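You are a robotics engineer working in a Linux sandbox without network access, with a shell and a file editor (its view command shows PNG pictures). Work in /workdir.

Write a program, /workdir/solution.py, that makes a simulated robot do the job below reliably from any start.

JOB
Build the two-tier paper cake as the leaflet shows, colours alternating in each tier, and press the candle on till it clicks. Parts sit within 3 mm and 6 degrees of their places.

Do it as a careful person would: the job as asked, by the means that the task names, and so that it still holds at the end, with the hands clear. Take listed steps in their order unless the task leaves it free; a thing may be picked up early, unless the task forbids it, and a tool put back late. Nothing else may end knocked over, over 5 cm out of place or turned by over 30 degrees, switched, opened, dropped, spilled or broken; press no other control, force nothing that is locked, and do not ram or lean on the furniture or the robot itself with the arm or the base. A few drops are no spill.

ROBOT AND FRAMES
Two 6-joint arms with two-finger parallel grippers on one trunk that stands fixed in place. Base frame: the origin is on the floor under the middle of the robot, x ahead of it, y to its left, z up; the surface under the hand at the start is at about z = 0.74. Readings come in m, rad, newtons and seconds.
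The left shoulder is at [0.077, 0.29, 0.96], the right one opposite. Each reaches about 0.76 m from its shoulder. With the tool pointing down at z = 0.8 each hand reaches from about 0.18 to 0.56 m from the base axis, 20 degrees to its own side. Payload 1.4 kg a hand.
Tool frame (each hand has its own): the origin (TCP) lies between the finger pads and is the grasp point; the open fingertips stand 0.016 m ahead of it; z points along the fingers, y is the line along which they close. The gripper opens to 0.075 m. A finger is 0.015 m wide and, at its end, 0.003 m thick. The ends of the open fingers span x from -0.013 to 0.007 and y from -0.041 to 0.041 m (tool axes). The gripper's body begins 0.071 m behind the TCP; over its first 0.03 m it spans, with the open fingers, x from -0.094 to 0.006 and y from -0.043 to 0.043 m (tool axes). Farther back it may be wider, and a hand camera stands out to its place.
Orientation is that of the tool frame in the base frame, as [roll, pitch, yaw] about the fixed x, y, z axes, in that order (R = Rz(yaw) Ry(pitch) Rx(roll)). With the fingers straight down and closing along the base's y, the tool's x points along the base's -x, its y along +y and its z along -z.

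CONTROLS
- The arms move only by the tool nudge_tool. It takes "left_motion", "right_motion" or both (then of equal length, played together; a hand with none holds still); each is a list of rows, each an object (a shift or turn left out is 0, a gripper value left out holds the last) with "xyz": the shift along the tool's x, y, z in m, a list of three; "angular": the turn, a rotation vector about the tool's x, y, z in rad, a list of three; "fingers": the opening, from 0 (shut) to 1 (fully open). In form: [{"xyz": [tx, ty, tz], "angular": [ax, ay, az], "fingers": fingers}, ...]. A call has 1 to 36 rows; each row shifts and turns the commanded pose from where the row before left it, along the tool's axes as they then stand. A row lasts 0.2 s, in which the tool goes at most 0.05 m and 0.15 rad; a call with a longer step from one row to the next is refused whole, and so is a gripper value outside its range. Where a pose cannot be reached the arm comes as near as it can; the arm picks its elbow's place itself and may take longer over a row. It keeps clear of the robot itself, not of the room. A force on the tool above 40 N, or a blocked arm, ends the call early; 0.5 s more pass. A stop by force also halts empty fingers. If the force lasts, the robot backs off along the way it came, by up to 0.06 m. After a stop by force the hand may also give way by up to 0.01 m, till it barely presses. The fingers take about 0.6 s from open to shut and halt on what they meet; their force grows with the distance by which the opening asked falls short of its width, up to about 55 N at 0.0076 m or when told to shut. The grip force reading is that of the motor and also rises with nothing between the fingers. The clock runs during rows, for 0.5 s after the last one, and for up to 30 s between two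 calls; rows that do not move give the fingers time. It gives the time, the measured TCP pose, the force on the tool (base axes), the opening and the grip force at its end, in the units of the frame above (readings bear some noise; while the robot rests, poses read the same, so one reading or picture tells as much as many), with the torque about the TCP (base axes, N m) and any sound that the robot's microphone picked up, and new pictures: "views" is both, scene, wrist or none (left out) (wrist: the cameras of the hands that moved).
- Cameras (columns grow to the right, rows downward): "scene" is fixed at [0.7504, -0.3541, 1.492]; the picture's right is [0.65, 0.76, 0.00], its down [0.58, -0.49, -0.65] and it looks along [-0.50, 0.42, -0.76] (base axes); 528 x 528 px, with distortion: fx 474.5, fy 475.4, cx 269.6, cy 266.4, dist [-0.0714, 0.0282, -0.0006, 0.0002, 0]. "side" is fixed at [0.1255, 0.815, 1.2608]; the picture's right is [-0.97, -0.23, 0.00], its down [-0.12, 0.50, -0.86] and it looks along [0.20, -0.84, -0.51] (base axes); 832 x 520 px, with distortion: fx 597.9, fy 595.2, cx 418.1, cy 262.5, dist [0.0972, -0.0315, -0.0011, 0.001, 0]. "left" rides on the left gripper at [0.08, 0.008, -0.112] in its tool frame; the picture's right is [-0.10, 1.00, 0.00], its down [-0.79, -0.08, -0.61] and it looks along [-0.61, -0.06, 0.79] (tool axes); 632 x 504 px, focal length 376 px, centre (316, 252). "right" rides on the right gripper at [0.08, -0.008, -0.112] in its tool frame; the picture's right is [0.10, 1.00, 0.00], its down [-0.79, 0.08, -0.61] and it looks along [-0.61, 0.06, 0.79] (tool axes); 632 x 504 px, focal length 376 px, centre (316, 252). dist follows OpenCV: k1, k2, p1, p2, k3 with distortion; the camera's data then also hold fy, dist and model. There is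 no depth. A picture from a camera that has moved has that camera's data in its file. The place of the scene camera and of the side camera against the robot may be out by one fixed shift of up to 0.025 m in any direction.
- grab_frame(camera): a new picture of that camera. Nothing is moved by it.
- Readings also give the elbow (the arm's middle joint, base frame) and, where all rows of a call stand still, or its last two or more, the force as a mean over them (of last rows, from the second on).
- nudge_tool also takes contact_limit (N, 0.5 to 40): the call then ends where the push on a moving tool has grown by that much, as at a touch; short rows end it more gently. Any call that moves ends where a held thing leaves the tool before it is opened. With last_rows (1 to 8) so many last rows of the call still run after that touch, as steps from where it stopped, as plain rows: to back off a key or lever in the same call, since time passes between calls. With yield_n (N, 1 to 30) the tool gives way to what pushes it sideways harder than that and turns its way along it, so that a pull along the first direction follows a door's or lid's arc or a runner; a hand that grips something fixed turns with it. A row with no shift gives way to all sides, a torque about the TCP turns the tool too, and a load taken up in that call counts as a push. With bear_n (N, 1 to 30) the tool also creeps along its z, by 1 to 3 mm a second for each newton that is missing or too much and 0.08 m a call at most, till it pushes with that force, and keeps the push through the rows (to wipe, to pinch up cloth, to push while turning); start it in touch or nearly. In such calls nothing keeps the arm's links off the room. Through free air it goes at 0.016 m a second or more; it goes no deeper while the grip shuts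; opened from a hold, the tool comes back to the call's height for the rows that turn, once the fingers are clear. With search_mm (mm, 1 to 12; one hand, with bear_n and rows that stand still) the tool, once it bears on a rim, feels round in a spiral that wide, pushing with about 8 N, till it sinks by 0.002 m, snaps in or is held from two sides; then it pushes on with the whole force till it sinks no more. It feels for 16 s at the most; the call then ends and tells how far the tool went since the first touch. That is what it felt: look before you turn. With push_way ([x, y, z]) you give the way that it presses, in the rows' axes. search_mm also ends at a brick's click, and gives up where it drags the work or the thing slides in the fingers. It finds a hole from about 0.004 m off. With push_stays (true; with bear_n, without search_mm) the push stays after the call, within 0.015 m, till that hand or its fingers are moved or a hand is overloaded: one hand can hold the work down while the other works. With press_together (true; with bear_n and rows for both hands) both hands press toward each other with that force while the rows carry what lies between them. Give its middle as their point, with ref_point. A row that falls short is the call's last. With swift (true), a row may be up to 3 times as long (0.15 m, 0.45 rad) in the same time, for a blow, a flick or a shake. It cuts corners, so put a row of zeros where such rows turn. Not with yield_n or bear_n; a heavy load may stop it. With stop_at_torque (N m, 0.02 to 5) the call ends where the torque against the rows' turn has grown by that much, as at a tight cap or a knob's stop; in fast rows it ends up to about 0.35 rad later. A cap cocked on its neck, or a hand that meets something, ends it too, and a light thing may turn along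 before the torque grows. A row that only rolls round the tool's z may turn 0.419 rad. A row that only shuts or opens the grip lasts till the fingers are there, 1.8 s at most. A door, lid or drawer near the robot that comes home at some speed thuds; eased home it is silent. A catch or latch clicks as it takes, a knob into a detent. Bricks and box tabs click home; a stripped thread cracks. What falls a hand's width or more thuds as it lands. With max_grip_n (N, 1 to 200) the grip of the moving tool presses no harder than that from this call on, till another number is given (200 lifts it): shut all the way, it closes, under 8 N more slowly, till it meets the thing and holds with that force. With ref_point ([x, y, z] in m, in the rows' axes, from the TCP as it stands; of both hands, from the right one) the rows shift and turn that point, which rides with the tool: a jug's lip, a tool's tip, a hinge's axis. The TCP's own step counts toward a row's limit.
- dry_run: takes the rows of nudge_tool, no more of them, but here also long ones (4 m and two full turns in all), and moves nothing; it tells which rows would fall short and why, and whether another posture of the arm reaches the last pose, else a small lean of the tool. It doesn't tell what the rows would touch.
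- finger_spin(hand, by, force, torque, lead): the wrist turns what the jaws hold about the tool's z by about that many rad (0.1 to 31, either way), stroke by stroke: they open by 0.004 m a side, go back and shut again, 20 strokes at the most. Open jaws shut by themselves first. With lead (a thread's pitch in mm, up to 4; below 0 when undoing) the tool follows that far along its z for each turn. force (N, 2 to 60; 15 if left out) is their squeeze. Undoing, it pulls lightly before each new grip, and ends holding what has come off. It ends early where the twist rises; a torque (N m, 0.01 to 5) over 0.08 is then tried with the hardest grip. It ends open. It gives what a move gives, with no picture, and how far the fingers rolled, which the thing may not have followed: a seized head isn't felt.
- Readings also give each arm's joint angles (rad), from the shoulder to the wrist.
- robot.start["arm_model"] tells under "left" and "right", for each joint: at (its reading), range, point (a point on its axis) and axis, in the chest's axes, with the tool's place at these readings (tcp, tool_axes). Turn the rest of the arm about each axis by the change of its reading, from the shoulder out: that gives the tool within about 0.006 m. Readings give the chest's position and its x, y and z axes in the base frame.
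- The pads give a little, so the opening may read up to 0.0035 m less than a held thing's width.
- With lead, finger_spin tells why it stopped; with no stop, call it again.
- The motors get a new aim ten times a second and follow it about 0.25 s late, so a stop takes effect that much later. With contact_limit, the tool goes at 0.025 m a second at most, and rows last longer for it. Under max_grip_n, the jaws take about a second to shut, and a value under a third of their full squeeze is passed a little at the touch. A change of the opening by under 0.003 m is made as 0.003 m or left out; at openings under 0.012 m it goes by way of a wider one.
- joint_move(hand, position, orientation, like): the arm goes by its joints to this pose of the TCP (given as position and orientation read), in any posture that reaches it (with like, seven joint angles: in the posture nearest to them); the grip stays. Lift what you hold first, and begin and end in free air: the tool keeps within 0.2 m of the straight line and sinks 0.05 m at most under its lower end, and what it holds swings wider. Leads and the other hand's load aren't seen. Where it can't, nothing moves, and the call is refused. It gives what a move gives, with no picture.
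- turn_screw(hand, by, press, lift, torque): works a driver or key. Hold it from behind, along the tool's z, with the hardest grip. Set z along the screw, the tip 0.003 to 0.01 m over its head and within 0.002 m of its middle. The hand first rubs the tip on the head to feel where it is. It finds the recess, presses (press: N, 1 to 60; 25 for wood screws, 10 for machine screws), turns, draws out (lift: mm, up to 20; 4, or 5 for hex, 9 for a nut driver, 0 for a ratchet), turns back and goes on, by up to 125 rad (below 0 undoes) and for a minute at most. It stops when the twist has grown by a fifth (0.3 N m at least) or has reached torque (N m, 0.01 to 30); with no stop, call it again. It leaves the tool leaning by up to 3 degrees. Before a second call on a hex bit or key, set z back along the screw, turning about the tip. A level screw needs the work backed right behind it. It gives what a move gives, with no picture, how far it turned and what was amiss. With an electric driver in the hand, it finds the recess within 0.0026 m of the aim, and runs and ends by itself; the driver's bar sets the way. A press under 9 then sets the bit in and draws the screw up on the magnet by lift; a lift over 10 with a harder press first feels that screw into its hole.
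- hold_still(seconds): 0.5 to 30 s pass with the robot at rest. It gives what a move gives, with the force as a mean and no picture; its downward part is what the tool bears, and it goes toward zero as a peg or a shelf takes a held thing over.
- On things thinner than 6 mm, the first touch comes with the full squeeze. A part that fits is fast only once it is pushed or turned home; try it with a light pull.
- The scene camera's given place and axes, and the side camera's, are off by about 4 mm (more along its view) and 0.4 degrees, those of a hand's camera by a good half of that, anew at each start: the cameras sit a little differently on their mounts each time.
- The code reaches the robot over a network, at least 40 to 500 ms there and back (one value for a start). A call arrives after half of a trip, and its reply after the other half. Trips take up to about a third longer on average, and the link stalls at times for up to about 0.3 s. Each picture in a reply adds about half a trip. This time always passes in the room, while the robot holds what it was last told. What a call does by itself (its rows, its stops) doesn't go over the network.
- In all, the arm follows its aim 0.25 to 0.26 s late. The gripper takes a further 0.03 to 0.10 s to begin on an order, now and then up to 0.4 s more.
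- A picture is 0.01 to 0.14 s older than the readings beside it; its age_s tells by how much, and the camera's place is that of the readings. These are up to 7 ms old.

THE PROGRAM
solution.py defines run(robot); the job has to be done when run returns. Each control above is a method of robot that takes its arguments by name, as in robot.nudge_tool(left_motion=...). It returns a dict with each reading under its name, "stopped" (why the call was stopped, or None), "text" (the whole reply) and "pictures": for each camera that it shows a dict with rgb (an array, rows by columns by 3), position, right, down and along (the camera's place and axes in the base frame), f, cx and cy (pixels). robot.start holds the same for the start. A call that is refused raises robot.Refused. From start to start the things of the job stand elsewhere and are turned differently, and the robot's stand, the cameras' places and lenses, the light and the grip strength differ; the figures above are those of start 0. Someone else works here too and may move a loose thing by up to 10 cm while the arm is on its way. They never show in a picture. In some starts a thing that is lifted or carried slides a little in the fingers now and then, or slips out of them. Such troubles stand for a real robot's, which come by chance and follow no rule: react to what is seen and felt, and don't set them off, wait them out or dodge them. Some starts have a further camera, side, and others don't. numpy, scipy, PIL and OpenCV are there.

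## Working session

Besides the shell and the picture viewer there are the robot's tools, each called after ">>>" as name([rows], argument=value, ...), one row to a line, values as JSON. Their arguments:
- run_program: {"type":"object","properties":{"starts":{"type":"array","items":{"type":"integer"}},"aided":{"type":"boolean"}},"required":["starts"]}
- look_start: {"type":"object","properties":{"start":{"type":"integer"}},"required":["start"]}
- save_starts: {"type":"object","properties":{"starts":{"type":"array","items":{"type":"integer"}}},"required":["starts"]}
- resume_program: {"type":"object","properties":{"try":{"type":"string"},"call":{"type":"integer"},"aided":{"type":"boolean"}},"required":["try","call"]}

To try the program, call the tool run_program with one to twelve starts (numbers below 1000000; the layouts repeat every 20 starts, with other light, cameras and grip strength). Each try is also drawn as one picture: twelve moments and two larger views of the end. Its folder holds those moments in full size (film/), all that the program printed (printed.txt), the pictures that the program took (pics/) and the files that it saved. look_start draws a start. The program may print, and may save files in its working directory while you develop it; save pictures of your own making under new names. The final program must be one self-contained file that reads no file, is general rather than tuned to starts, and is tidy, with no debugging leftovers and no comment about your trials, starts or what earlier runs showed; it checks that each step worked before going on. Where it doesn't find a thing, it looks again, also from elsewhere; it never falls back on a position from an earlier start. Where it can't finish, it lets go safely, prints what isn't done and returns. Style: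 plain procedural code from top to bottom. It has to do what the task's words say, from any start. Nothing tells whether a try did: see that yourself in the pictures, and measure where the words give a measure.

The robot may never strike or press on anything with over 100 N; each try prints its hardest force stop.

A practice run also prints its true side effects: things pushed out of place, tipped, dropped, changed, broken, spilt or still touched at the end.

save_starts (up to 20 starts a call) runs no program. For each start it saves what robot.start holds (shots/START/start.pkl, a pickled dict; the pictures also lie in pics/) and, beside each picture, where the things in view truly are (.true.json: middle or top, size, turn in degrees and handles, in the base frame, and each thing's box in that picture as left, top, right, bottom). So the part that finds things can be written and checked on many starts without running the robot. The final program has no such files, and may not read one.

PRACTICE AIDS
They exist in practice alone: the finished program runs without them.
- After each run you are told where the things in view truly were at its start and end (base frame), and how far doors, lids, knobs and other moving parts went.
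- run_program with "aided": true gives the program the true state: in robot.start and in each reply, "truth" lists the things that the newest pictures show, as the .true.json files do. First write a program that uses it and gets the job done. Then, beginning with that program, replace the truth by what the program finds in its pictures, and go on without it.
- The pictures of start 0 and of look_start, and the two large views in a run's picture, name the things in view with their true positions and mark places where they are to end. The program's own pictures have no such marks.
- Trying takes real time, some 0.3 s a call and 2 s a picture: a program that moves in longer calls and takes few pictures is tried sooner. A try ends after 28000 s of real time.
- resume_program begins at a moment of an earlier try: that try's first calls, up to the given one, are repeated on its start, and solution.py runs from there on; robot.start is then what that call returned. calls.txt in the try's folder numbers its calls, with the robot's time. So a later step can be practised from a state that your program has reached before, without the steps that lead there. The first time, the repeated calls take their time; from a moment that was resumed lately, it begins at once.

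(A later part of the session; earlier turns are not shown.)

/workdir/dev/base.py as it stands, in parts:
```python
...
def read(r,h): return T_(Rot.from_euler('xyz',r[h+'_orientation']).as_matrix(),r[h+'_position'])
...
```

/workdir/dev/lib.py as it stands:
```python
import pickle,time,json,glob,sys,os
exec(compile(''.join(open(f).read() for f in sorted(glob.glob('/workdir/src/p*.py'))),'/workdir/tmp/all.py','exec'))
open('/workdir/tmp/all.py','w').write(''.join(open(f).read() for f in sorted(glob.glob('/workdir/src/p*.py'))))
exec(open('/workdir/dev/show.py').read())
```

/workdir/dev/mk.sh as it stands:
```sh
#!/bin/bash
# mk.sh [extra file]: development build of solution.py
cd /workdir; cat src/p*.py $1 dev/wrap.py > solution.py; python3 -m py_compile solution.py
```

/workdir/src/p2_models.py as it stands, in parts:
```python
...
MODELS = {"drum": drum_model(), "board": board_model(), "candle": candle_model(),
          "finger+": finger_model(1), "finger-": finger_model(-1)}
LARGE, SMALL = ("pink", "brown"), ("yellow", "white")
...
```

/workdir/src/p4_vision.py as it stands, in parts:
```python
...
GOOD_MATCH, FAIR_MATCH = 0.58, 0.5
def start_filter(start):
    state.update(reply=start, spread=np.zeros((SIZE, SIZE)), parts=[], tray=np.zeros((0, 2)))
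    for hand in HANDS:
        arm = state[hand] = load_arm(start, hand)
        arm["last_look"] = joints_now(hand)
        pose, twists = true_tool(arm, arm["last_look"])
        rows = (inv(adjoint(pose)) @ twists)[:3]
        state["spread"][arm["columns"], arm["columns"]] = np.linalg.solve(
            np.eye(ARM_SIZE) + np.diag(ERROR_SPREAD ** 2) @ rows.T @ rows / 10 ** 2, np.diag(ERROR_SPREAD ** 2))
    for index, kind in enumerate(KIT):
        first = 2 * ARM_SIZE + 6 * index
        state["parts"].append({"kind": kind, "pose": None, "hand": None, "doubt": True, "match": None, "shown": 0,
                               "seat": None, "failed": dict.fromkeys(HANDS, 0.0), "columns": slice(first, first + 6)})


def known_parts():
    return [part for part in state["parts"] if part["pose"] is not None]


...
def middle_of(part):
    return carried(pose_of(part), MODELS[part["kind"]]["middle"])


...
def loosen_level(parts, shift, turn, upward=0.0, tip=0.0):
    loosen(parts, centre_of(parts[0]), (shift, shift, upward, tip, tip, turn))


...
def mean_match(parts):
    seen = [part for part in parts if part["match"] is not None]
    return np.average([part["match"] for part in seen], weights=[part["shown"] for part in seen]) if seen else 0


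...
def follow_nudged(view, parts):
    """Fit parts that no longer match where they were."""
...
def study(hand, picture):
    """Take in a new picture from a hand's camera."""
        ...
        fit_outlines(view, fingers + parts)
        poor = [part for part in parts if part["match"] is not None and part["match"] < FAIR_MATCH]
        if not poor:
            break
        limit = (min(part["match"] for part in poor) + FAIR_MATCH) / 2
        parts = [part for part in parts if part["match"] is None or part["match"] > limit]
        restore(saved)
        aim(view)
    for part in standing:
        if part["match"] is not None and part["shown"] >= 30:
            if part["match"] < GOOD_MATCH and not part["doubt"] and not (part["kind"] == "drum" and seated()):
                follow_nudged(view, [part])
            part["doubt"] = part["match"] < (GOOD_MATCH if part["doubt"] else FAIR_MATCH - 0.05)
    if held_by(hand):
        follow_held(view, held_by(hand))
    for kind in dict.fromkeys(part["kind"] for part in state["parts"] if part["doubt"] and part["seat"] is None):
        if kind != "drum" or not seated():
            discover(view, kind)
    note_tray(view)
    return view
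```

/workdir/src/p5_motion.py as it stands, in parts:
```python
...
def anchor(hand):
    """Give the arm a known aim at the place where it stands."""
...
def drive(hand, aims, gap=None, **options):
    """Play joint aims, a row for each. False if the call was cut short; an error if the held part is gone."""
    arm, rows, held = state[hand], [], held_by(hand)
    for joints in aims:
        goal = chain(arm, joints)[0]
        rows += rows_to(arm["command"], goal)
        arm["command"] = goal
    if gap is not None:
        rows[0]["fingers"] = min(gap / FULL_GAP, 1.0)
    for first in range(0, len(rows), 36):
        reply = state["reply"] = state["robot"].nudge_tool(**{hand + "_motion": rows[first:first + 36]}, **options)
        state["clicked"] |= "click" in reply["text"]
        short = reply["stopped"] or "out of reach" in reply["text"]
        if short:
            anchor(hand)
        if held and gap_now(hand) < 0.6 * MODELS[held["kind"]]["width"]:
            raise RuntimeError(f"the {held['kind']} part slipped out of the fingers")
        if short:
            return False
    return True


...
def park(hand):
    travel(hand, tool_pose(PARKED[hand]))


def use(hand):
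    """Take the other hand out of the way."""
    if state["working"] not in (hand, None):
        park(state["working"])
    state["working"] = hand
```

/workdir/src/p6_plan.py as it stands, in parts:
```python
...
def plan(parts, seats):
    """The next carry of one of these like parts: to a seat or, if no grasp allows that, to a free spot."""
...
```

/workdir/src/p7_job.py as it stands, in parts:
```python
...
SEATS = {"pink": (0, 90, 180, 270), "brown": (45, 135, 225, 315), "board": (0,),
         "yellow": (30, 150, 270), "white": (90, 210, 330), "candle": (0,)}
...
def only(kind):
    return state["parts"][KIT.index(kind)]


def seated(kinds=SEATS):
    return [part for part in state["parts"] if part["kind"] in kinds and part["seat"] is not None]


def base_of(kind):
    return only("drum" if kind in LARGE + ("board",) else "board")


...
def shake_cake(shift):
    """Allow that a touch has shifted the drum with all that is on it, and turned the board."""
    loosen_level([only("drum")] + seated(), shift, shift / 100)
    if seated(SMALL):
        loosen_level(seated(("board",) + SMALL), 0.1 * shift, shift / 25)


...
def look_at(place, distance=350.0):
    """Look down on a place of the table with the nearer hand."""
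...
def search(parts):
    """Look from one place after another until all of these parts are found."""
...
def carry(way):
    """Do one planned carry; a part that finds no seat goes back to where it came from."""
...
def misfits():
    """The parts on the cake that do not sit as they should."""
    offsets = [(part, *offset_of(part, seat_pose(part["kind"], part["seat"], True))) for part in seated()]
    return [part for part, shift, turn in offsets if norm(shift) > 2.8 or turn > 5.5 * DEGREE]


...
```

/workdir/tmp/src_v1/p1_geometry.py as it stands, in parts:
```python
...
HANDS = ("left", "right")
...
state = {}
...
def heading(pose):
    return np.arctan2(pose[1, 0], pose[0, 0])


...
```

```bash
cd /workdir && OMP_NUM_THREADS=1 python3 dev/z.py 014_start10:488:16 014_start10:491:16 014_start4:482:9 014_start4:498:16; sed -n '/^ *13[0-9] /,/^ *175 /p' runs/014_start4/trace.txt | cut -c1-190 | head -60; cat > /tmp/a.py <<'E'
exec(open('/workdir/dev/lib.py').read())
for r,ns in (('014_start10',range(475,489)),('014_start4',range(481,496))):
    L=pickle.load(open(f'/workdir/runs/{r}/log.pkl','rb'));h='left' if '10' in r else 'right'
    for n in ns:
        rep=L[n][2]
        if h+'_position' in rep: print(n,L[n][0],np.array(rep[h+'_position'])*1e3,np.degrees(rep[h+'_orientation']),rep[h+'_wrist_force'],rep[h+'_finger_gap'],'heard' in rep['text'])
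E
python3 /tmp/a.py
```

```text
 130  266.0 glide z859 [ 0.2 -0.  -0.5  0.1  0.2  0. ] F [2.5, 0.2, -0.1] gap 31.7
 131  266.0 look left 0:0.80 1:0.79 2:0.80 3:0.83 4:0.82 5:0.73 6:0.75 
 131  266.0 SEATED 1:0.4/0.7 2:0.8/1.5 3:0.2/0.1 4:1.3/0.6 misfits []
 132  266.0 PLAN left brown#6 seat 135 lean 0 spin 180 cost 0.01 cpu 2.1
 133  272.1 travel left [410. 325. 853.] [-0.6  1.5  2.   0.4 -0.1  0.3] q [-0.09  0.56  1.61  0.96  1.56 -0.11]
 134  272.1 look left 5:0.82 6:0.80 
 135  274.9 glide z820 [ 0.   0.4  2.6  0.1 -0.3 -0.1] F [-1.1, 1.4, -0.5] gap 34.6
 136  274.9 look left 5:0.83 6:0.74 
 137  277.3 glide z803 [-0.6  0.9  0.8  0.2 -0.2  0.1] F [-2.2, -0.3, 0.3] gap 34.6
 138  277.3 look left 5:0.84 6:0.68 
 140  280.5 settle True 2 [-0.   0.3  1.1 -0.5 -0.4  0.3]
 142  285.4 glide z824 [-1.8 -1.1 -2.3 -0.1  0.7 -0.1] F [1.7, 0.0, -0.5] gap 19.1
 142  285.4 PICK True gap 19.1 13.4
 143  285.4 !! nudge_tool stopped in row 6 (left hand): the held thing left the tool; the commanded pose is now the measured one ['stopped in row 6 (left hand): the held thing left the tool;
 146  292.9 glide z935 [ 0.8  0.5 -0.6 -0.  -0.   0.1] F [1.0, -0.4, 0.4] gap 34.0
 147  292.9 look left 0:0.81 4:0.83 5:0.78 6:0.81 
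 147  292.9 SEATED 1:0.4/0.8 2:0.9/1.5 3:0.2/0.1 4:1.3/0.5 misfits []
 148  292.9 PLAN left brown#5 seat 135 lean 0 spin 180 cost 0.01 cpu 2.0
 149  299.9 travel left [308. 250. 853.] [ 0.8  1.4  0.1  0.   0.2 -0.2] q [0.13 0.22 2.11 0.8  1.55 0.1 ]
 150  299.9 look left 0:0.81 2:0.79 3:0.83 4:0.84 5:0.80 6:0.78 8:0.77 
 151  302.7 glide z820 [-0.   1.7  0.1  0.   0.1  0.2] F [-0.9, 0.2, -1.0] gap 34.0
 152  302.7 look left 0:0.82 2:0.74 4:0.84 5:0.78 6:0.78 8:0.77 
 153  304.9 glide z803 [-0.1  1.1 -0.6  0.2  0.3  0.3] F [-0.1, 0.3, 0.1] gap 34.0
 154  304.9 look left 0:0.82 2:0.70 4:0.84 5:0.76 6:0.78 8:0.79 
 154  304.9 settle True 0 [-0.2  0.6 -0.6  0.1  0.2  0.3]
 156  310.1 glide z822 [-0.1  0.7  0.2 -0.  -0.4  0.1] F [-0.9, 0.4, -0.5] gap 19.3
 156  310.1 PICK True gap 19.3 6.8
 157  310.1 !! nudge_tool stopped in row 7 (left hand): the held thing left the tool; the commanded pose is now the measured one ['stopped in row 7 (left hand): the held thing left the tool;
 160  318.1 glide z934 [-0.6  0.2  0.7  0.1 -0.2  0.1] F [-0.3, -0.1, -0.5] gap 34.0
 161  318.1 look left 0:0.81 1:0.82 2:0.82 3:0.79 4:0.83 5:0.75 6:0.79 16:0.71 
 161  318.1 SEATED 1:0.3/0.7 2:0.9/1.6 3:0.1/0.2 4:1.2/0.5 misfits []
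 162  318.1 PLAN left brown#7 seat 315 lean 0 spin 30 cost 0.01 cpu 2.2
 163  326.1 travel left [254. 412. 853.] [-1.   0.7  0.1  0.2  0.3 -0.3] q [-0.56  0.16  2.19  0.79  1.56 -0.07]
 164  326.1 look left 5:0.84 6:0.81 7:0.70 8:0.72 
 165  328.9 glide z820 [ 0.4  0.3 -1.5 -0.1  0.1 -0.2] F [1.7, 0.2, 0.0] gap 34.0
 166  328.9 look left 6:0.80 7:0.67 8:0.69 
 167  331.1 glide z803 [-0.   0.2 -0.1  0.   0.  -0.2] F [0.5, 0.3, 0.1] gap 34.0
 168  331.1 look left 6:0.77 7:0.66 8:0.66 
 168  331.1 settle True 0 [-0.1  0.4 -0.3  0.  -0.  -0. ]
 170  336.3 glide z823 [ 0.6  0.5  0.   0.1 -0.2  0.1] F [-0.6, -0.9, -0.7] gap 19.3
 170  336.3 PICK True gap 19.3 6.9
 171  342.8 travel left [394.  20. 875.] [ 0.2  0.9  2.2 -0.4 -0.1 -0. ] q [0.65 0.82 1.08 1.22 1.54 0.34]
 172  342.8 look left 0:0.84 1:0.82 2:0.76 7:0.73 9:0.81 10:0.74 16:0.74 held [60.3 34.5 57.8] [-46.1 174.   -0.3]
 173  345.3 glide z861 [ 1.3 -0.1  1.8 -0.2 -0.3  0.3] F [1.0, -1.2, -0.1] gap 19.3
 174  345.3 look left 0:0.84 1:0.79 2:0.78 7:0.73 9:0.82 10:0.73 16:0.75 held [60.3 34.5 57.9] [-46.  174.   -0.3]
 175  347.4 settle True 1 [ 0.3  0.7  2.2 -0.2  0.   0.4]
475 nudge_tool [380.8  87.6 878.5] [-176.18   -7.51 -151.6 ] [0.0, -1.2, -0.4] 0.0145 False
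477 nudge_tool [380.6  87.5 878.7] [-176.3    -7.51 -151.6 ] [0.0, 0.1, -0.7] 0.0138 False
478 nudge_tool [381.4  88.1 873.7] [-176.07   -7.1  -151.6 ] [1.1, -1.6, 3.1] 0.0138 False
479 nudge_tool [381.7  88.8 871.5] [-176.3    -6.99 -151.6 ] [1.4, -1.0, 8.1] 0.0138 True
480 nudge_tool [381.5  88.5 870.9] [-176.3    -6.99 -151.72] [2.0, -1.1, 11.0] 0.0138 False
481 nudge_tool [381.4  88.5 870.3] [-176.41   -6.99 -151.6 ] [3.4, -0.5, 15.3] 0.0138 False
482 nudge_tool [381.1  88.4 869.2] [-176.53   -6.99 -151.66] [1.2, -2.2, 18.2] 0.0138 False
483 nudge_tool [381.4  88.9 868.4] [-176.59   -6.99 -151.6 ] [1.8, -1.1, 19.7] 0.0138 False
484 nudge_tool [380.8  88.5 867.3] [-176.7    -7.1  -151.72] [0.5, -0.2, 24.5] 0.0138 False
485 nudge_tool [379.1  89.5 865. ] [-177.22   -7.39 -151.6 ] [0.3, 0.4, 27.0] 0.0138 False
486 nudge_tool [378.   89.6 861.1] [-177.62   -7.68 -151.6 ] [2.9, -1.3, 30.4] 0.0138 False
487 nudge_tool [380.7  88.4 873.1] [-176.18   -7.39 -151.55] [-1.1, 0.0, 0.2] 0.0139 False
481 nudge_tool [331.8 105.9 885.4] [-175.78   -0.69  -15.41] [-0.2, -1.6, -0.3] 0.0144 False
483 nudge_tool [331.8 106.4 885.8] [-175.67   -0.8   -15.41] [1.1, 3.1, 0.2] 0.0137 False
484 nudge_tool [330.6 106.5 880.6] [-175.73   -0.46  -15.3 ] [-0.8, -2.3, 1.5] 0.0137 False
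485 nudge_tool [329.8 107.5 878.5] [-175.61   -0.4   -15.24] [0.4, 1.2, 8.0] 0.0137 True
486 nudge_tool [329.1 107.7 877.7] [-175.67   -0.17  -15.18] [-0.9, 1.8, 11.6] 0.0139 False
487 nudge_tool [328.5 107.6 876.6] [-175.78   -0.11  -15.13] [-0.3, -0.3, 14.9] 0.0139 False
488 nudge_tool [328.2 107.3 875.3] [-175.9     0.    -15.13] [-0.6, -1.7, 20.0] 0.0139 False
489 nudge_tool [327.3 106.7 873.2] [-176.01    0.17  -15.13] [0.6, 1.9, 24.1] 0.0137 False
490 nudge_tool [326.4 105.2 867.6] [-176.81    0.52  -15.07] [-1.8, -1.5, 25.5] 0.0137 False
491 nudge_tool [326.1 105.5 866.7] [-176.81    0.57  -15.01] [0.6, 0.9, 29.8] 0.0137 False
492 nudge_tool [329.8 107.5 878.4] [-175.61   -0.4   -15.18] [0.0, 1.8, 6.9] 0.0137 False
493 joint_move [330.9 107.2 880.3] [-175.61   -0.8   -15.3 ] [-1.7, -1.7, 0.1] 0.0137 False
494 nudge_tool [331.4 106.1 880.3] [-175.61   -0.8   -15.3 ] [-3.4, -4.7, -2.8] 0.0137 False
```

View /workdir/tmp/m.png

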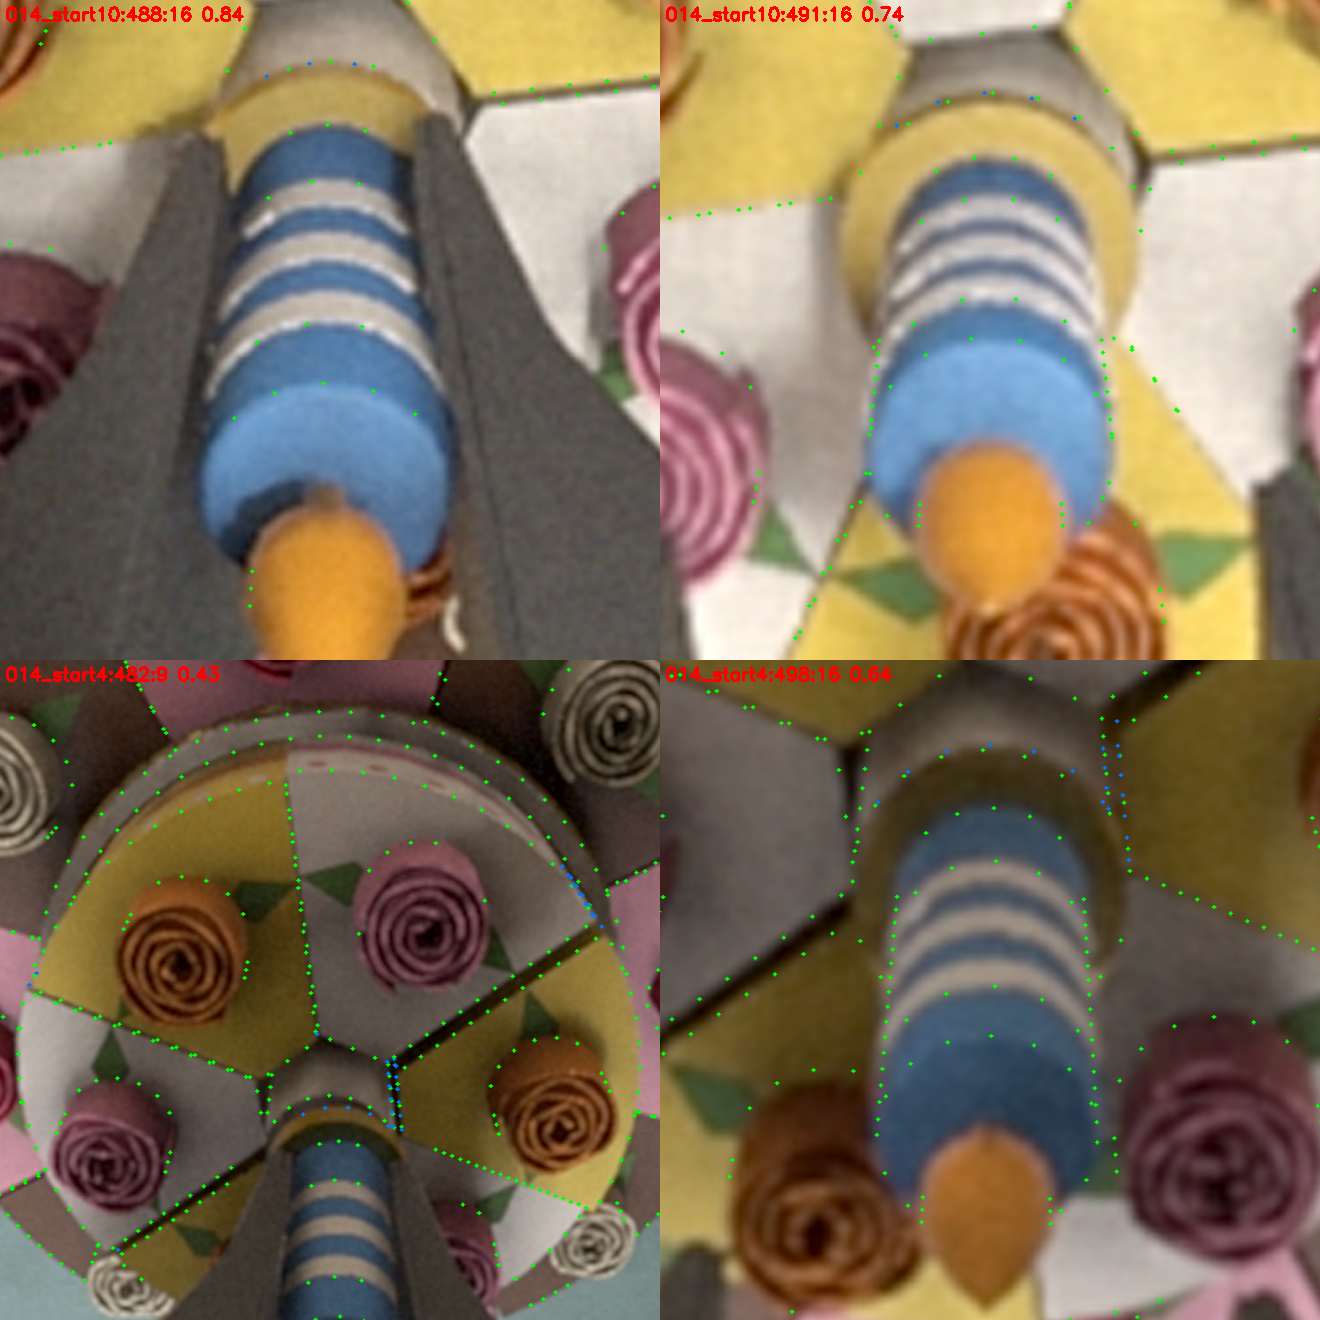

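```bash
cd /workdir && cat > dev/ed.py <<'E'
def sub(f,a,b,n=1):
    import glob
    f=glob.glob('/workdir/src/p%d*.py'%f)[0] if isinstance(f,int) else f
    s=open(f).read();assert s.count(a)>=1,(f,a);open(f,'w').write(s.replace(a,b) if n==0 else s.replace(a,b,n))
def fun(f,name,new):
    "replace a whole top-level function"
    import glob,re
    f=glob.glob('/workdir/src/p%d*.py'%f)[0];s=open(f).read();i=s.index('def %s('%name);m=re.search(r'\n\n\n(?=\S)',s[i:]);j=i+m.start() if m else len(s.rstrip())
    open(f,'w').write(s[:i]+new.strip('\n')+s[j:] if new else s[:i]+s[j+3:])
E
python3 - <<'E'
exec(open('/workdir/dev/ed.py').read())
sub(5,'''state["clicked"] |= "click" in reply["text"]''','''state["clicked"] |= "snap" in reply["text"] or "click" in reply["text"]''')
sub(4,'''    for part in standing:
        if part["match"] is not None and part["shown"] >= 30:
            if part["match"] < GOOD_MATCH and not part["doubt"] and not (part["kind"] == "drum" and seated()):
                follow_nudged(view, [part])
            part["doubt"] = part["match"] < (GOOD_MATCH if part["doubt"] else FAIR_MATCH - 0.05)
''','''    for part in standing:
        group = cake() if part["kind"] == "drum" else [part]
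        threaded = MODELS[part["kind"]]["round"] and part["seat"] is not None
        if not threaded and sum(member["shown"] for member in group if member["match"] is not None) >= 30:
            if mean_match(group) < GOOD_MATCH and not part["doubt"]:
                follow_nudged(view, group)
            part["doubt"] = mean_match(group) < (GOOD_MATCH if part["doubt"] else FAIR_MATCH - 0.05)
''')
sub(7,'''def base_of(kind):''','''def cake():
    return [only("drum")] + seated()


def base_of(kind):''')
sub(7,'loosen_level([only("drum")] + seated(), shift','loosen_level(cake(), shift')
sub(4,'"seat": None, "failed"','"seat": None, "seatings": 0, "failed"')
fun(7,'run','''
def on_cake(part):
    return norm((middle_of(part) - middle_of(only("drum")))[:2]) < MODELS["drum"]["size"]


def inspect(tier):
    """Look over a tier, and give up the seats of wedges that do not sit right."""
    for part in seated(tier):
        loosen_level([part], 0.7, 0.015)
    look_at(middle_of(only("drum")), 290)
    for part in misfits():
        if part["kind"] in tier and part["seatings"] < 2:
            part["seatings"] += 1
            part["seat"] = None
            return


def build():
    """Seat the parts in the leaflet's order. Give the reason if that can't go on."""
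    if not search(state["parts"]):
        return "not all parts were found"
    turns = [np.exp(4j * heading(part["pose"])) for part in known_parts() if part["kind"] in LARGE]
    state["phase"] = np.angle(np.median(np.real(turns)) + 1j * np.median(np.imag(turns))) / 4
    for _ in range(45):
        kind = next((kind for kind in SEATS if len(seated([kind])) < len(SEATS[kind])), None)
        if kind is None:
            return None
        parts = [part for part in state["parts"] if part["kind"] == kind and part["seat"] is None]
        seats = [seat for seat in SEATS[kind] if seat not in [part["seat"] for part in seated([kind])]]
        if not search(parts + [only("drum")]):
            return f"a {kind} part or the drum was not found"
        way = plan([part for part in parts if on_cake(part)] or parts, seats)
        if way is None:
            return f"no hand can carry the {kind} part"
        carry(way)
        misfits()
        for tier in (LARGE, SMALL):
            if kind in tier and len(seated(tier)) == 2 * len(SEATS[kind]):
                inspect(tier)
    return "too many carries failed"


def run(robot):
    state.update(robot=robot, working=None, clicked=False)
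    start_filter(robot.start)
    for hand in HANDS:
        study(hand, robot.start["pictures"][hand])
    for hand in HANDS:
        anchor(hand)
    for hand in HANDS:
        park(hand)
    trouble = build()
    if not trouble:
        look_at(middle_of(only("drum")), 320)
        misfits()
    use(None)
    print(trouble or "done")
''')
E
cat > dev/ev.py <<'E'
# ev.py runs... : summary of aided runs
import pickle,sys,re,numpy as np,glob
def wrap(a,p=360): return (a+p/2)%p-p/2
def judge(T):
    D=[t for t in T if 'drum' in t['name']];out='';ph=[]
    if not D: return 'no drum'
    for nm,n,r,z in (('large',8,49.5,784),('small',6,31.7,824)):
        W=[t for t in T if t['name'].startswith(nm) and 'wedge' in t['name']];c=np.array(D[0]['centre'][:2])*1e3
        on=[t for t in W if np.hypot(*(np.array(t['centre'][:2])*1e3-c))<70]
        if not on: out+=' %s none'%nm;continue
        p=np.array([t['centre'] for t in on])*1e3-[*c,z];a=np.degrees(np.arctan2(p[:,1],p[:,0]));second=np.array([('brown' in t['name'] or 'white' in t['name']) for t in on])
        b=a-second*360/n;f=np.degrees(np.angle(np.exp(1j*np.radians(b)*n/2).sum()))/(n/2);s=a-wrap(b-f,720/n);ph.append(f)
        e=np.linalg.norm(p-np.c_[r*np.cos(np.radians(s)),r*np.sin(np.radians(s)),0*s],axis=1);y=wrap(np.array([t['yaw'] for t in on])-s)
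        out+=' %s %d/%d max %.1fmm %.1fdeg tilt %d'%(nm,len(on),n,e.max(),abs(y).max(),max(t['tilt'] for t in on))
    if len(ph)==2: out+=' phase %.1f'%wrap(ph[1]-ph[0],30)
    return out
if __name__=='__main__':
  for d in sum((sorted(glob.glob('/workdir/runs/%s*'%a)) for a in sys.argv[1:]),[]):
    tr=open(d+'/trace.txt').read();L=pickle.load(open(d+'/log.pkl','rb'));T=[r['truth'] for n,_,r in L if n=='grab_frame' and r.get('truth')]
    print(d.split('/')[-1],judge(T[-1]) if T else '','| plans',tr.count('PLAN'),'relay',tr.count('seat None'),'nopick',re.findall(r'(\d+) +\S+ PICK False',tr),'slip',re.findall(r'(\d+) +\S+ !!.*left the tool',tr),'stop',re.findall(r'(\d+) +\S+ !! \S+ stopped.*(?:blocked|force)',tr),'reach',re.findall(r'(\d+) +\S+ !!.*out of reach',tr),'heard',re.findall(r'(\d+) +\S+ !!.*heard: ([^\']*)',tr),re.findall(r'misfits.*',tr)[-1:],open(d+'/printed.txt').read().split('\n')[-3:-1])
E
bash dev/mk.sh
```

```text
(no output)
```

>>> run_program(starts=[0,1,2,3,13,19], aided=true)

```text
start 0: the program ran to its end; ended at 422 s after 221 calls; force stops 0; side effects: none; picture: runs/015_start0/film.png
truly, at the start (base frame, m): gold cake drum middle [0.27, 0.071, 0.804], turned 4.0 degrees; large pink cake wedge middle [0.211, 0.233, 0.772], turned 1.0 degrees; large brown cake wedge middle [0.213, 0.313, 0.772], turned -179.0 degrees; large pink cake wedge middle [0.307, 0.315, 0.772], turned 1.0 degrees; large brown cake wedge middle [0.208, 0.393, 0.772], turned 1.0 degrees; large pink cake wedge middle [0.309, 0.395, 0.772], turned -179.0 degrees; large brown cake wedge middle [0.312, 0.235, 0.772], turned -179.0 degrees; large pink cake wedge middle [0.407, 0.237, 0.772], turned 1.0 degrees; large brown cake wedge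 middle [0.409, 0.318, 0.772], turned -179.0 degrees; small tier board middle [0.389, -0.231, 0.778], turned -89.0 degrees; small yellow cake wedge middle [0.215, -0.107, 0.768], turned 10.0 degrees; small white cake wedge middle [0.217, -0.186, 0.768], turned -6.0 degrees; small yellow cake wedge middle [0.285, -0.105, 0.768], turned -10.0 degrees; small white cake wedge middle [0.219, -0.267, 0.768], turned 7.0 degrees; small yellow cake wedge middle [0.289, -0.266, 0.768], turned 13.0 degrees; small white cake wedge middle [0.287, -0.185, 0.768], turned -3.0 degrees
truly, at the end (base frame, m): gold cake drum middle [0.27, 0.071, 0.804], turned 4.0 degrees; large pink cake wedge middle [0.272, 0.02, 0.784], turned -88.0 degrees; large brown cake wedge middle [0.213, 0.313, 0.772], turned -179.0 degrees; large pink cake wedge middle [0.268, 0.12, 0.784], turned 92.0 degrees; large brown cake wedge middle [0.307, 0.037, 0.784], turned -43.0 degrees; large pink cake wedge middle [0.221, 0.069, 0.784], turned -178.0 degrees; large brown cake wedge middle [0.237, 0.034, 0.784], turned -133.0 degrees; large pink cake wedge middle [0.32, 0.072, 0.784], turned 2.0 degrees; large brown cake wedge middle [0.233, 0.105, 0.784], turned 138.0 degrees; small tier board middle [0.389, -0.231, 0.778], turned -89.0 degrees; small yellow cake wedge middle [0.215, -0.107, 0.768], turned 10.0 degrees; small white cake wedge middle [0.217, -0.186, 0.768], turned -6.0 degrees; small yellow cake wedge middle [0.285, -0.105, 0.768], turned -10.0 degrees; small white cake wedge middle [0.219, -0.267, 0.768], turned 7.0 degrees; small yellow cake wedge middle [0.289, -0.266, 0.768], turned 13.0 degrees; small white cake wedge middle [0.287, -0.185, 0.768], turned -3.0 degrees
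the pink part slipped out of the fingers
the brown part slipped out of the fingers
no hand can carry the brown part
calls 221 cpu 55

start 1: the program ran to its end; ended at 1124 s after 538 calls; force stops 0; side effects: none; picture: runs/015_start1/film.png
truly, at the start (base frame, m): gold cake drum middle [0.437, 0.167, 0.804], turned -114.0 degrees; large pink cake wedge middle [0.33, 0.342, 0.772], turned -2.0 degrees; large brown cake wedge middle [0.335, 0.422, 0.772], turned 178.0 degrees; large pink cake wedge middle [0.43, 0.419, 0.772], turned -2.0 degrees; large brown cake wedge middle [0.335, 0.502, 0.772], turned -2.0 degrees; large pink cake wedge middle [0.436, 0.499, 0.772], turned 178.0 degrees; large brown cake wedge middle [0.431, 0.339, 0.772], turned 178.0 degrees; large pink cake wedge middle [0.526, 0.336, 0.772], turned -2.0 degrees; large brown cake wedge middle [0.531, 0.416, 0.772], turned 178.0 degrees; small tier board middle [0.502, -0.157, 0.778], turned -49.0 degrees; small yellow cake wedge middle [0.317, 0.002, 0.768], turned 7.0 degrees; small white cake wedge middle [0.314, -0.078, 0.768], turned -9.0 degrees; small yellow cake wedge middle [0.387, 0.0, 0.768], turned -13.0 degrees; small white cake wedge middle [0.312, -0.158, 0.768], turned 4.0 degrees; small yellow cake wedge middle [0.382, -0.161, 0.768], turned 10.0 degrees; small white cake wedge middle [0.37, -0.308, 0.763], turned 79.0 degrees
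truly, at the end (base frame, m): gold cake drum middle [0.437, 0.168, 0.804], turned -114.0 degrees; large pink cake wedge middle [0.435, 0.117, 0.784], turned -91.0 degrees; large brown cake wedge middle [0.403, 0.203, 0.784], turned 134.0 degrees; large pink cake wedge middle [0.487, 0.167, 0.784], turned -1.0 degrees; large brown cake wedge middle [0.473, 0.202, 0.784], turned 45.0 degrees; large pink cake wedge middle [0.388, 0.168, 0.784], turned 178.0 degrees; large brown cake wedge middle [0.402, 0.133, 0.784], turned -137.0 degrees; large pink cake wedge middle [0.438, 0.217, 0.784], turned 90.0 degrees; large brown cake wedge middle [0.471, 0.131, 0.784], turned -47.0 degrees; small tier board middle [0.438, 0.168, 0.823], turned -33.0 degrees; small yellow cake wedge middle [0.412, 0.183, 0.824], turned 150.0 degrees; small white cake wedge middle [0.44, 0.198, 0.824], turned 90.0 degrees; small yellow cake wedge middle [0.439, 0.135, 0.824], turned -89.0 degrees; small white cake wedge middle [0.466, 0.152, 0.824], turned -30.0 degrees; small yellow cake wedge middle [0.467, 0.183, 0.824], turned 30.0 degrees; small white cake wedge middle [0.413, 0.152, 0.824], turned -148.0 degrees
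done
calls 538 cpu 91

start 2: the program ran to its end; ended at 1028 s after 491 calls; force stops 0; side effects: none; picture: runs/015_start2/film.png
truly, at the start (base frame, m): gold cake drum middle [0.493, 0.075, 0.804], turned -92.0 degrees; large pink cake wedge middle [0.379, 0.247, 0.772], turned -2.0 degrees; large brown cake wedge middle [0.385, 0.327, 0.772], turned 178.0 degrees; large pink cake wedge middle [0.479, 0.324, 0.772], turned -2.0 degrees; large brown cake wedge middle [0.384, 0.407, 0.772], turned -2.0 degrees; large pink cake wedge middle [0.485, 0.404, 0.772], turned 178.0 degrees; large brown cake wedge middle [0.48, 0.244, 0.772], turned 178.0 degrees; large pink cake wedge middle [0.575, 0.24, 0.772], turned -2.0 degrees; large brown cake wedge middle [0.581, 0.32, 0.772], turned 178.0 degrees; small tier board middle [0.557, -0.247, 0.778], turned -78.0 degrees; small yellow cake wedge middle [0.364, -0.093, 0.768], turned 7.0 degrees; small white cake wedge middle [0.362, -0.172, 0.768], turned -9.0 degrees; small yellow cake wedge middle [0.434, -0.095, 0.768], turned -13.0 degrees; small white cake wedge middle [0.359, -0.253, 0.768], turned 4.0 degrees; small yellow cake wedge middle [0.429, -0.256, 0.768], turned 10.0 degrees; small white cake wedge middle [0.432, -0.175, 0.768], turned -6.0 degrees
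truly, at the end (base frame, m): gold cake drum middle [0.493, 0.075, 0.804], turned -92.0 degrees; large pink cake wedge middle [0.495, 0.125, 0.784], turned 89.0 degrees; large brown cake wedge middle [0.529, 0.108, 0.784], turned 44.0 degrees; large pink cake wedge middle [0.443, 0.076, 0.784], turned 178.0 degrees; large brown cake wedge middle [0.528, 0.038, 0.784], turned -47.0 degrees; large pink cake wedge middle [0.491, 0.025, 0.784], turned -91.0 degrees; large brown cake wedge middle [0.46, 0.112, 0.784], turned 134.0 degrees; large pink cake wedge middle [0.543, 0.074, 0.784], turned -1.0 degrees; large brown cake wedge middle [0.456, 0.04, 0.784], turned -136.0 degrees; small tier board middle [0.493, 0.076, 0.823], turned -34.0 degrees; small yellow cake wedge middle [0.467, 0.093, 0.824], turned 148.0 degrees; small white cake wedge middle [0.493, 0.107, 0.824], turned 88.0 degrees; small yellow cake wedge middle [0.52, 0.091, 0.824], turned 30.0 degrees; small white cake wedge middle [0.464, 0.062, 0.824], turned -151.0 degrees; small yellow cake wedge middle [0.492, 0.045, 0.824], turned -91.0 degrees; small white cake wedge middle [0.521, 0.06, 0.824], turned -30.0 degrees
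done
calls 491 cpu 77

start 3: the program ran to its end; ended at 911 s after 487 calls; force stops 0; side effects: none; picture: runs/015_start3/film.png
truly, at the start (base frame, m): gold cake drum middle [0.384, 0.113, 0.804], turned -88.0 degrees; large pink cake wedge middle [0.258, 0.276, 0.772], turned 2.0 degrees; large brown cake wedge middle [0.258, 0.356, 0.772], turned -178.0 degrees; large pink cake wedge middle [0.353, 0.36, 0.772], turned 2.0 degrees; large brown cake wedge middle [0.252, 0.436, 0.772], turned 2.0 degrees; large pink cake wedge middle [0.353, 0.44, 0.772], turned -178.0 degrees; large brown cake wedge middle [0.359, 0.28, 0.772], turned -178.0 degrees; large pink cake wedge middle [0.454, 0.283, 0.772], turned 2.0 degrees; large brown cake wedge middle [0.454, 0.363, 0.772], turned -178.0 degrees; small tier board middle [0.443, -0.185, 0.778], turned -88.0 degrees; small yellow cake wedge middle [0.268, -0.064, 0.768], turned 11.0 degrees; small white cake wedge middle [0.271, -0.144, 0.768], turned -5.0 degrees; small yellow cake wedge middle [0.338, -0.061, 0.768], turned -9.0 degrees; small white cake wedge middle [0.274, -0.224, 0.768], turned 8.0 degrees; small yellow cake wedge middle [0.344, -0.222, 0.768], turned 14.0 degrees; small white cake wedge middle [0.34, -0.141, 0.768], turned -2.0 degrees
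truly, at the end (base frame, m): gold cake drum middle [0.384, 0.112, 0.804], turned -88.0 degrees; large pink cake wedge middle [0.382, 0.163, 0.784], turned 92.0 degrees; large brown cake wedge middle [0.418, 0.148, 0.784], turned 46.0 degrees; large pink cake wedge middle [0.433, 0.113, 0.784], turned 2.0 degrees; large brown cake wedge middle [0.349, 0.077, 0.784], turned -134.0 degrees; large pink cake wedge middle [0.333, 0.112, 0.784], turned -179.0 degrees; large brown cake wedge middle [0.419, 0.078, 0.784], turned -44.0 degrees; large pink cake wedge middle [0.384, 0.062, 0.784], turned -89.0 degrees; large brown cake wedge middle [0.349, 0.146, 0.784], turned 136.0 degrees; small tier board middle [0.384, 0.113, 0.823], turned -59.0 degrees; small yellow cake wedge middle [0.356, 0.129, 0.824], turned 150.0 degrees; small white cake wedge middle [0.412, 0.098, 0.824], turned -29.0 degrees; small yellow cake wedge middle [0.411, 0.129, 0.824], turned 30.0 degrees; small white cake wedge middle [0.356, 0.097, 0.824], turned -149.0 degrees; small yellow cake wedge middle [0.385, 0.082, 0.824], turned -89.0 degrees; small white cake wedge middle [0.383, 0.145, 0.824], turned 90.0 degrees
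done
calls 487 cpu 83

start 13: the program ran to its end; ended at 716 s after 347 calls; force stops 0; side effects: none; picture: runs/015_start13/film.png
truly, at the start (base frame, m): gold cake drum middle [0.55, 0.11, 0.804], turned -90.0 degrees; large pink cake wedge middle [0.43, 0.278, 0.772], turned 0.0 degrees; large brown cake wedge middle [0.433, 0.358, 0.772], turned -180.0 degrees; large pink cake wedge middle [0.528, 0.358, 0.772], turned 0.0 degrees; large brown cake wedge middle [0.43, 0.438, 0.772], turned 0.0 degrees; large pink cake wedge middle [0.531, 0.438, 0.772], turned -180.0 degrees; large brown cake wedge middle [0.532, 0.278, 0.772], turned -180.0 degrees; large pink cake wedge middle [0.626, 0.278, 0.772], turned 0.0 degrees; large brown cake wedge middle [0.629, 0.358, 0.772], turned -180.0 degrees; small tier board middle [0.622, -0.193, 0.778], turned 171.0 degrees; small yellow cake wedge middle [0.427, -0.062, 0.768], turned 9.0 degrees; small white cake wedge middle [0.427, -0.141, 0.768], turned -7.0 degrees; small yellow cake wedge middle [0.497, -0.061, 0.768], turned -11.0 degrees; small white cake wedge middle [0.427, -0.222, 0.768], turned 6.0 degrees; small yellow cake wedge middle [0.496, -0.178, 0.768], turned -148.0 degrees; small white cake wedge middle [0.657, -0.073, 0.768], turned 1.0 degrees
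truly, at the end (base frame, m): gold cake drum middle [0.553, 0.113, 0.804], turned -90.0 degrees; large pink cake wedge middle [0.553, 0.163, 0.784], turned 89.0 degrees; large brown cake wedge middle [0.589, 0.147, 0.784], turned 44.0 degrees; large pink cake wedge middle [0.502, 0.114, 0.784], turned 179.0 degrees; large brown cake wedge middle [0.587, 0.077, 0.784], turned -46.0 degrees; large pink cake wedge middle [0.551, 0.063, 0.784], turned -91.0 degrees; large brown cake wedge middle [0.518, 0.149, 0.784], turned 135.0 degrees; large pink cake wedge middle [0.603, 0.112, 0.784], turned -1.0 degrees; large brown cake wedge middle [0.517, 0.08, 0.784], turned -137.0 degrees; small tier board middle [0.469, 0.03, 0.804], turned -110.0 degrees; small yellow cake wedge middle [0.427, -0.062, 0.768], turned 9.0 degrees; small white cake wedge middle [0.427, -0.141, 0.768], turned -7.0 degrees; small yellow cake wedge middle [0.497, -0.061, 0.768], turned -11.0 degrees; small white cake wedge middle [0.427, -0.222, 0.768], turned 6.0 degrees; small yellow cake wedge middle [0.496, -0.178, 0.768], turned -148.0 degrees; small white cake wedge middle [0.657, -0.073, 0.768], turned 1.0 degrees
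a board part or the drum was not found
calls 347 cpu 81

start 19: the program ran to its end; ended at 1071 s after 536 calls; force stops 0; side effects: none; picture: runs/015_start19/film.png
truly, at the start (base frame, m): gold cake drum middle [0.512, 0.069, 0.804], turned 102.0 degrees; large pink cake wedge middle [0.436, 0.242, 0.772], turned -2.0 degrees; large brown cake wedge middle [0.442, 0.321, 0.772], turned 178.0 degrees; large pink cake wedge middle [0.537, 0.318, 0.772], turned -2.0 degrees; large brown cake wedge middle [0.442, 0.401, 0.772], turned -2.0 degrees; large pink cake wedge middle [0.543, 0.398, 0.772], turned 178.0 degrees; large brown cake wedge middle [0.537, 0.238, 0.772], turned 178.0 degrees; large pink cake wedge middle [0.632, 0.235, 0.772], turned -2.0 degrees; large brown cake wedge middle [0.638, 0.314, 0.772], turned 178.0 degrees; small tier board middle [0.587, -0.232, 0.778], turned -92.0 degrees; small yellow cake wedge middle [0.42, -0.099, 0.768], turned 7.0 degrees; small white cake wedge middle [0.418, -0.178, 0.768], turned -9.0 degrees; small yellow cake wedge middle [0.49, -0.1, 0.768], turned -13.0 degrees; small white cake wedge middle [0.415, -0.258, 0.768], turned 4.0 degrees; small yellow cake wedge middle [0.485, -0.261, 0.768], turned 10.0 degrees; small white cake wedge middle [0.487, -0.18, 0.768], turned -6.0 degrees
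truly, at the end (base frame, m): gold cake drum middle [0.513, 0.069, 0.804], turned 102.0 degrees; large pink cake wedge middle [0.513, 0.12, 0.784], turned 89.0 degrees; large brown cake wedge middle [0.548, 0.103, 0.784], turned 44.0 degrees; large pink cake wedge middle [0.463, 0.071, 0.784], turned 178.0 degrees; large brown cake wedge middle [0.547, 0.032, 0.784], turned -47.0 degrees; large pink cake wedge middle [0.51, 0.018, 0.784], turned -92.0 degrees; large brown cake wedge middle [0.479, 0.106, 0.784], turned 134.0 degrees; large pink cake wedge middle [0.563, 0.068, 0.784], turned -2.0 degrees; large brown cake wedge middle [0.475, 0.035, 0.784], turned -137.0 degrees; small tier board middle [0.512, 0.069, 0.823], turned -48.0 degrees; small yellow cake wedge middle [0.538, 0.086, 0.824], turned 31.0 degrees; small white cake wedge middle [0.511, 0.1, 0.824], turned 89.0 degrees; small yellow cake wedge middle [0.511, 0.037, 0.824], turned -90.0 degrees; small white cake wedge middle [0.483, 0.055, 0.824], turned -151.0 degrees; small yellow cake wedge middle [0.484, 0.086, 0.824], turned 149.0 degrees; small white cake wedge middle [0.539, 0.055, 0.824], turned -30.0 degrees
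done
calls 536 cpu 99
```

```bash
cd /workdir; python3 dev/ev.py 014 015
```

```text
014_start10  large 8/8 max 1.7mm 0.7deg tilt 0 small 6/6 max 1.7mm 1.0deg tilt 0 phase 2.7 | plans 16 relay 0 nopick [] slip [] stop [] reach [] heard [('479', 'snap')] ['misfits []'] ['calls 492 cpu 71']
014_start4  large 8/8 max 1.4mm 1.1deg tilt 0 small 6/6 max 2.0mm 0.6deg tilt 0 phase 0.3 | plans 18 relay 0 nopick [] slip ['143', '157'] stop ['492'] reach [] heard [('485', 'snap')] ['misfits []'] ['the brown part slipped out of the fingers', 'calls 500 cpu 98']
015_start0  large 7/8 max 1.5mm 0.7deg tilt 0 small none | plans 10 relay 0 nopick [] slip ['57', '191'] stop [] reach [] heard [] ['misfits []'] ['no hand can carry the brown part', 'calls 221 cpu 55']
015_start1  large 8/8 max 1.8mm 1.2deg tilt 0 small 6/6 max 3.5mm 2.3deg tilt 0 phase 0.9 | plans 17 relay 0 nopick ['343'] slip [] stop [] reach [] heard [('530', 'snap')] ['misfits []'] ['done', 'calls 538 cpu 91']
015_start13  large 8/8 max 1.5mm 1.4deg tilt 0 small none | plans 10 relay 2 nopick ['252'] slip [] stop [] reach [] heard [] ['misfits []'] ['a board part or the drum was not found', 'calls 347 cpu 81']
015_start19  large 8/8 max 2.3mm 1.0deg tilt 0 small 6/6 max 3.2mm 1.1deg tilt 0 phase 2.1 | plans 18 relay 1 nopick ['195'] slip [] stop [] reach [] heard [('527', 'snap')] ['misfits []'] ['done', 'calls 536 cpu 99']
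015_start2  large 8/8 max 1.5mm 1.0deg tilt 0 small 6/6 max 2.3mm 1.7deg tilt 0 phase 0.3 | plans 16 relay 0 nopick [] slip [] stop [] reach [] heard [('482', 'snap')] ['misfits []'] ['done', 'calls 491 cpu 77']
015_start3  large 8/8 max 2.0mm 1.2deg tilt 0 small 6/6 max 1.7mm 1.0deg tilt 0 phase 0.2 | plans 17 relay 0 nopick ['105'] slip [] stop [] reach [] heard [('479', 'snap')] ['misfits []'] ['done', 'calls 487 cpu 83']
```

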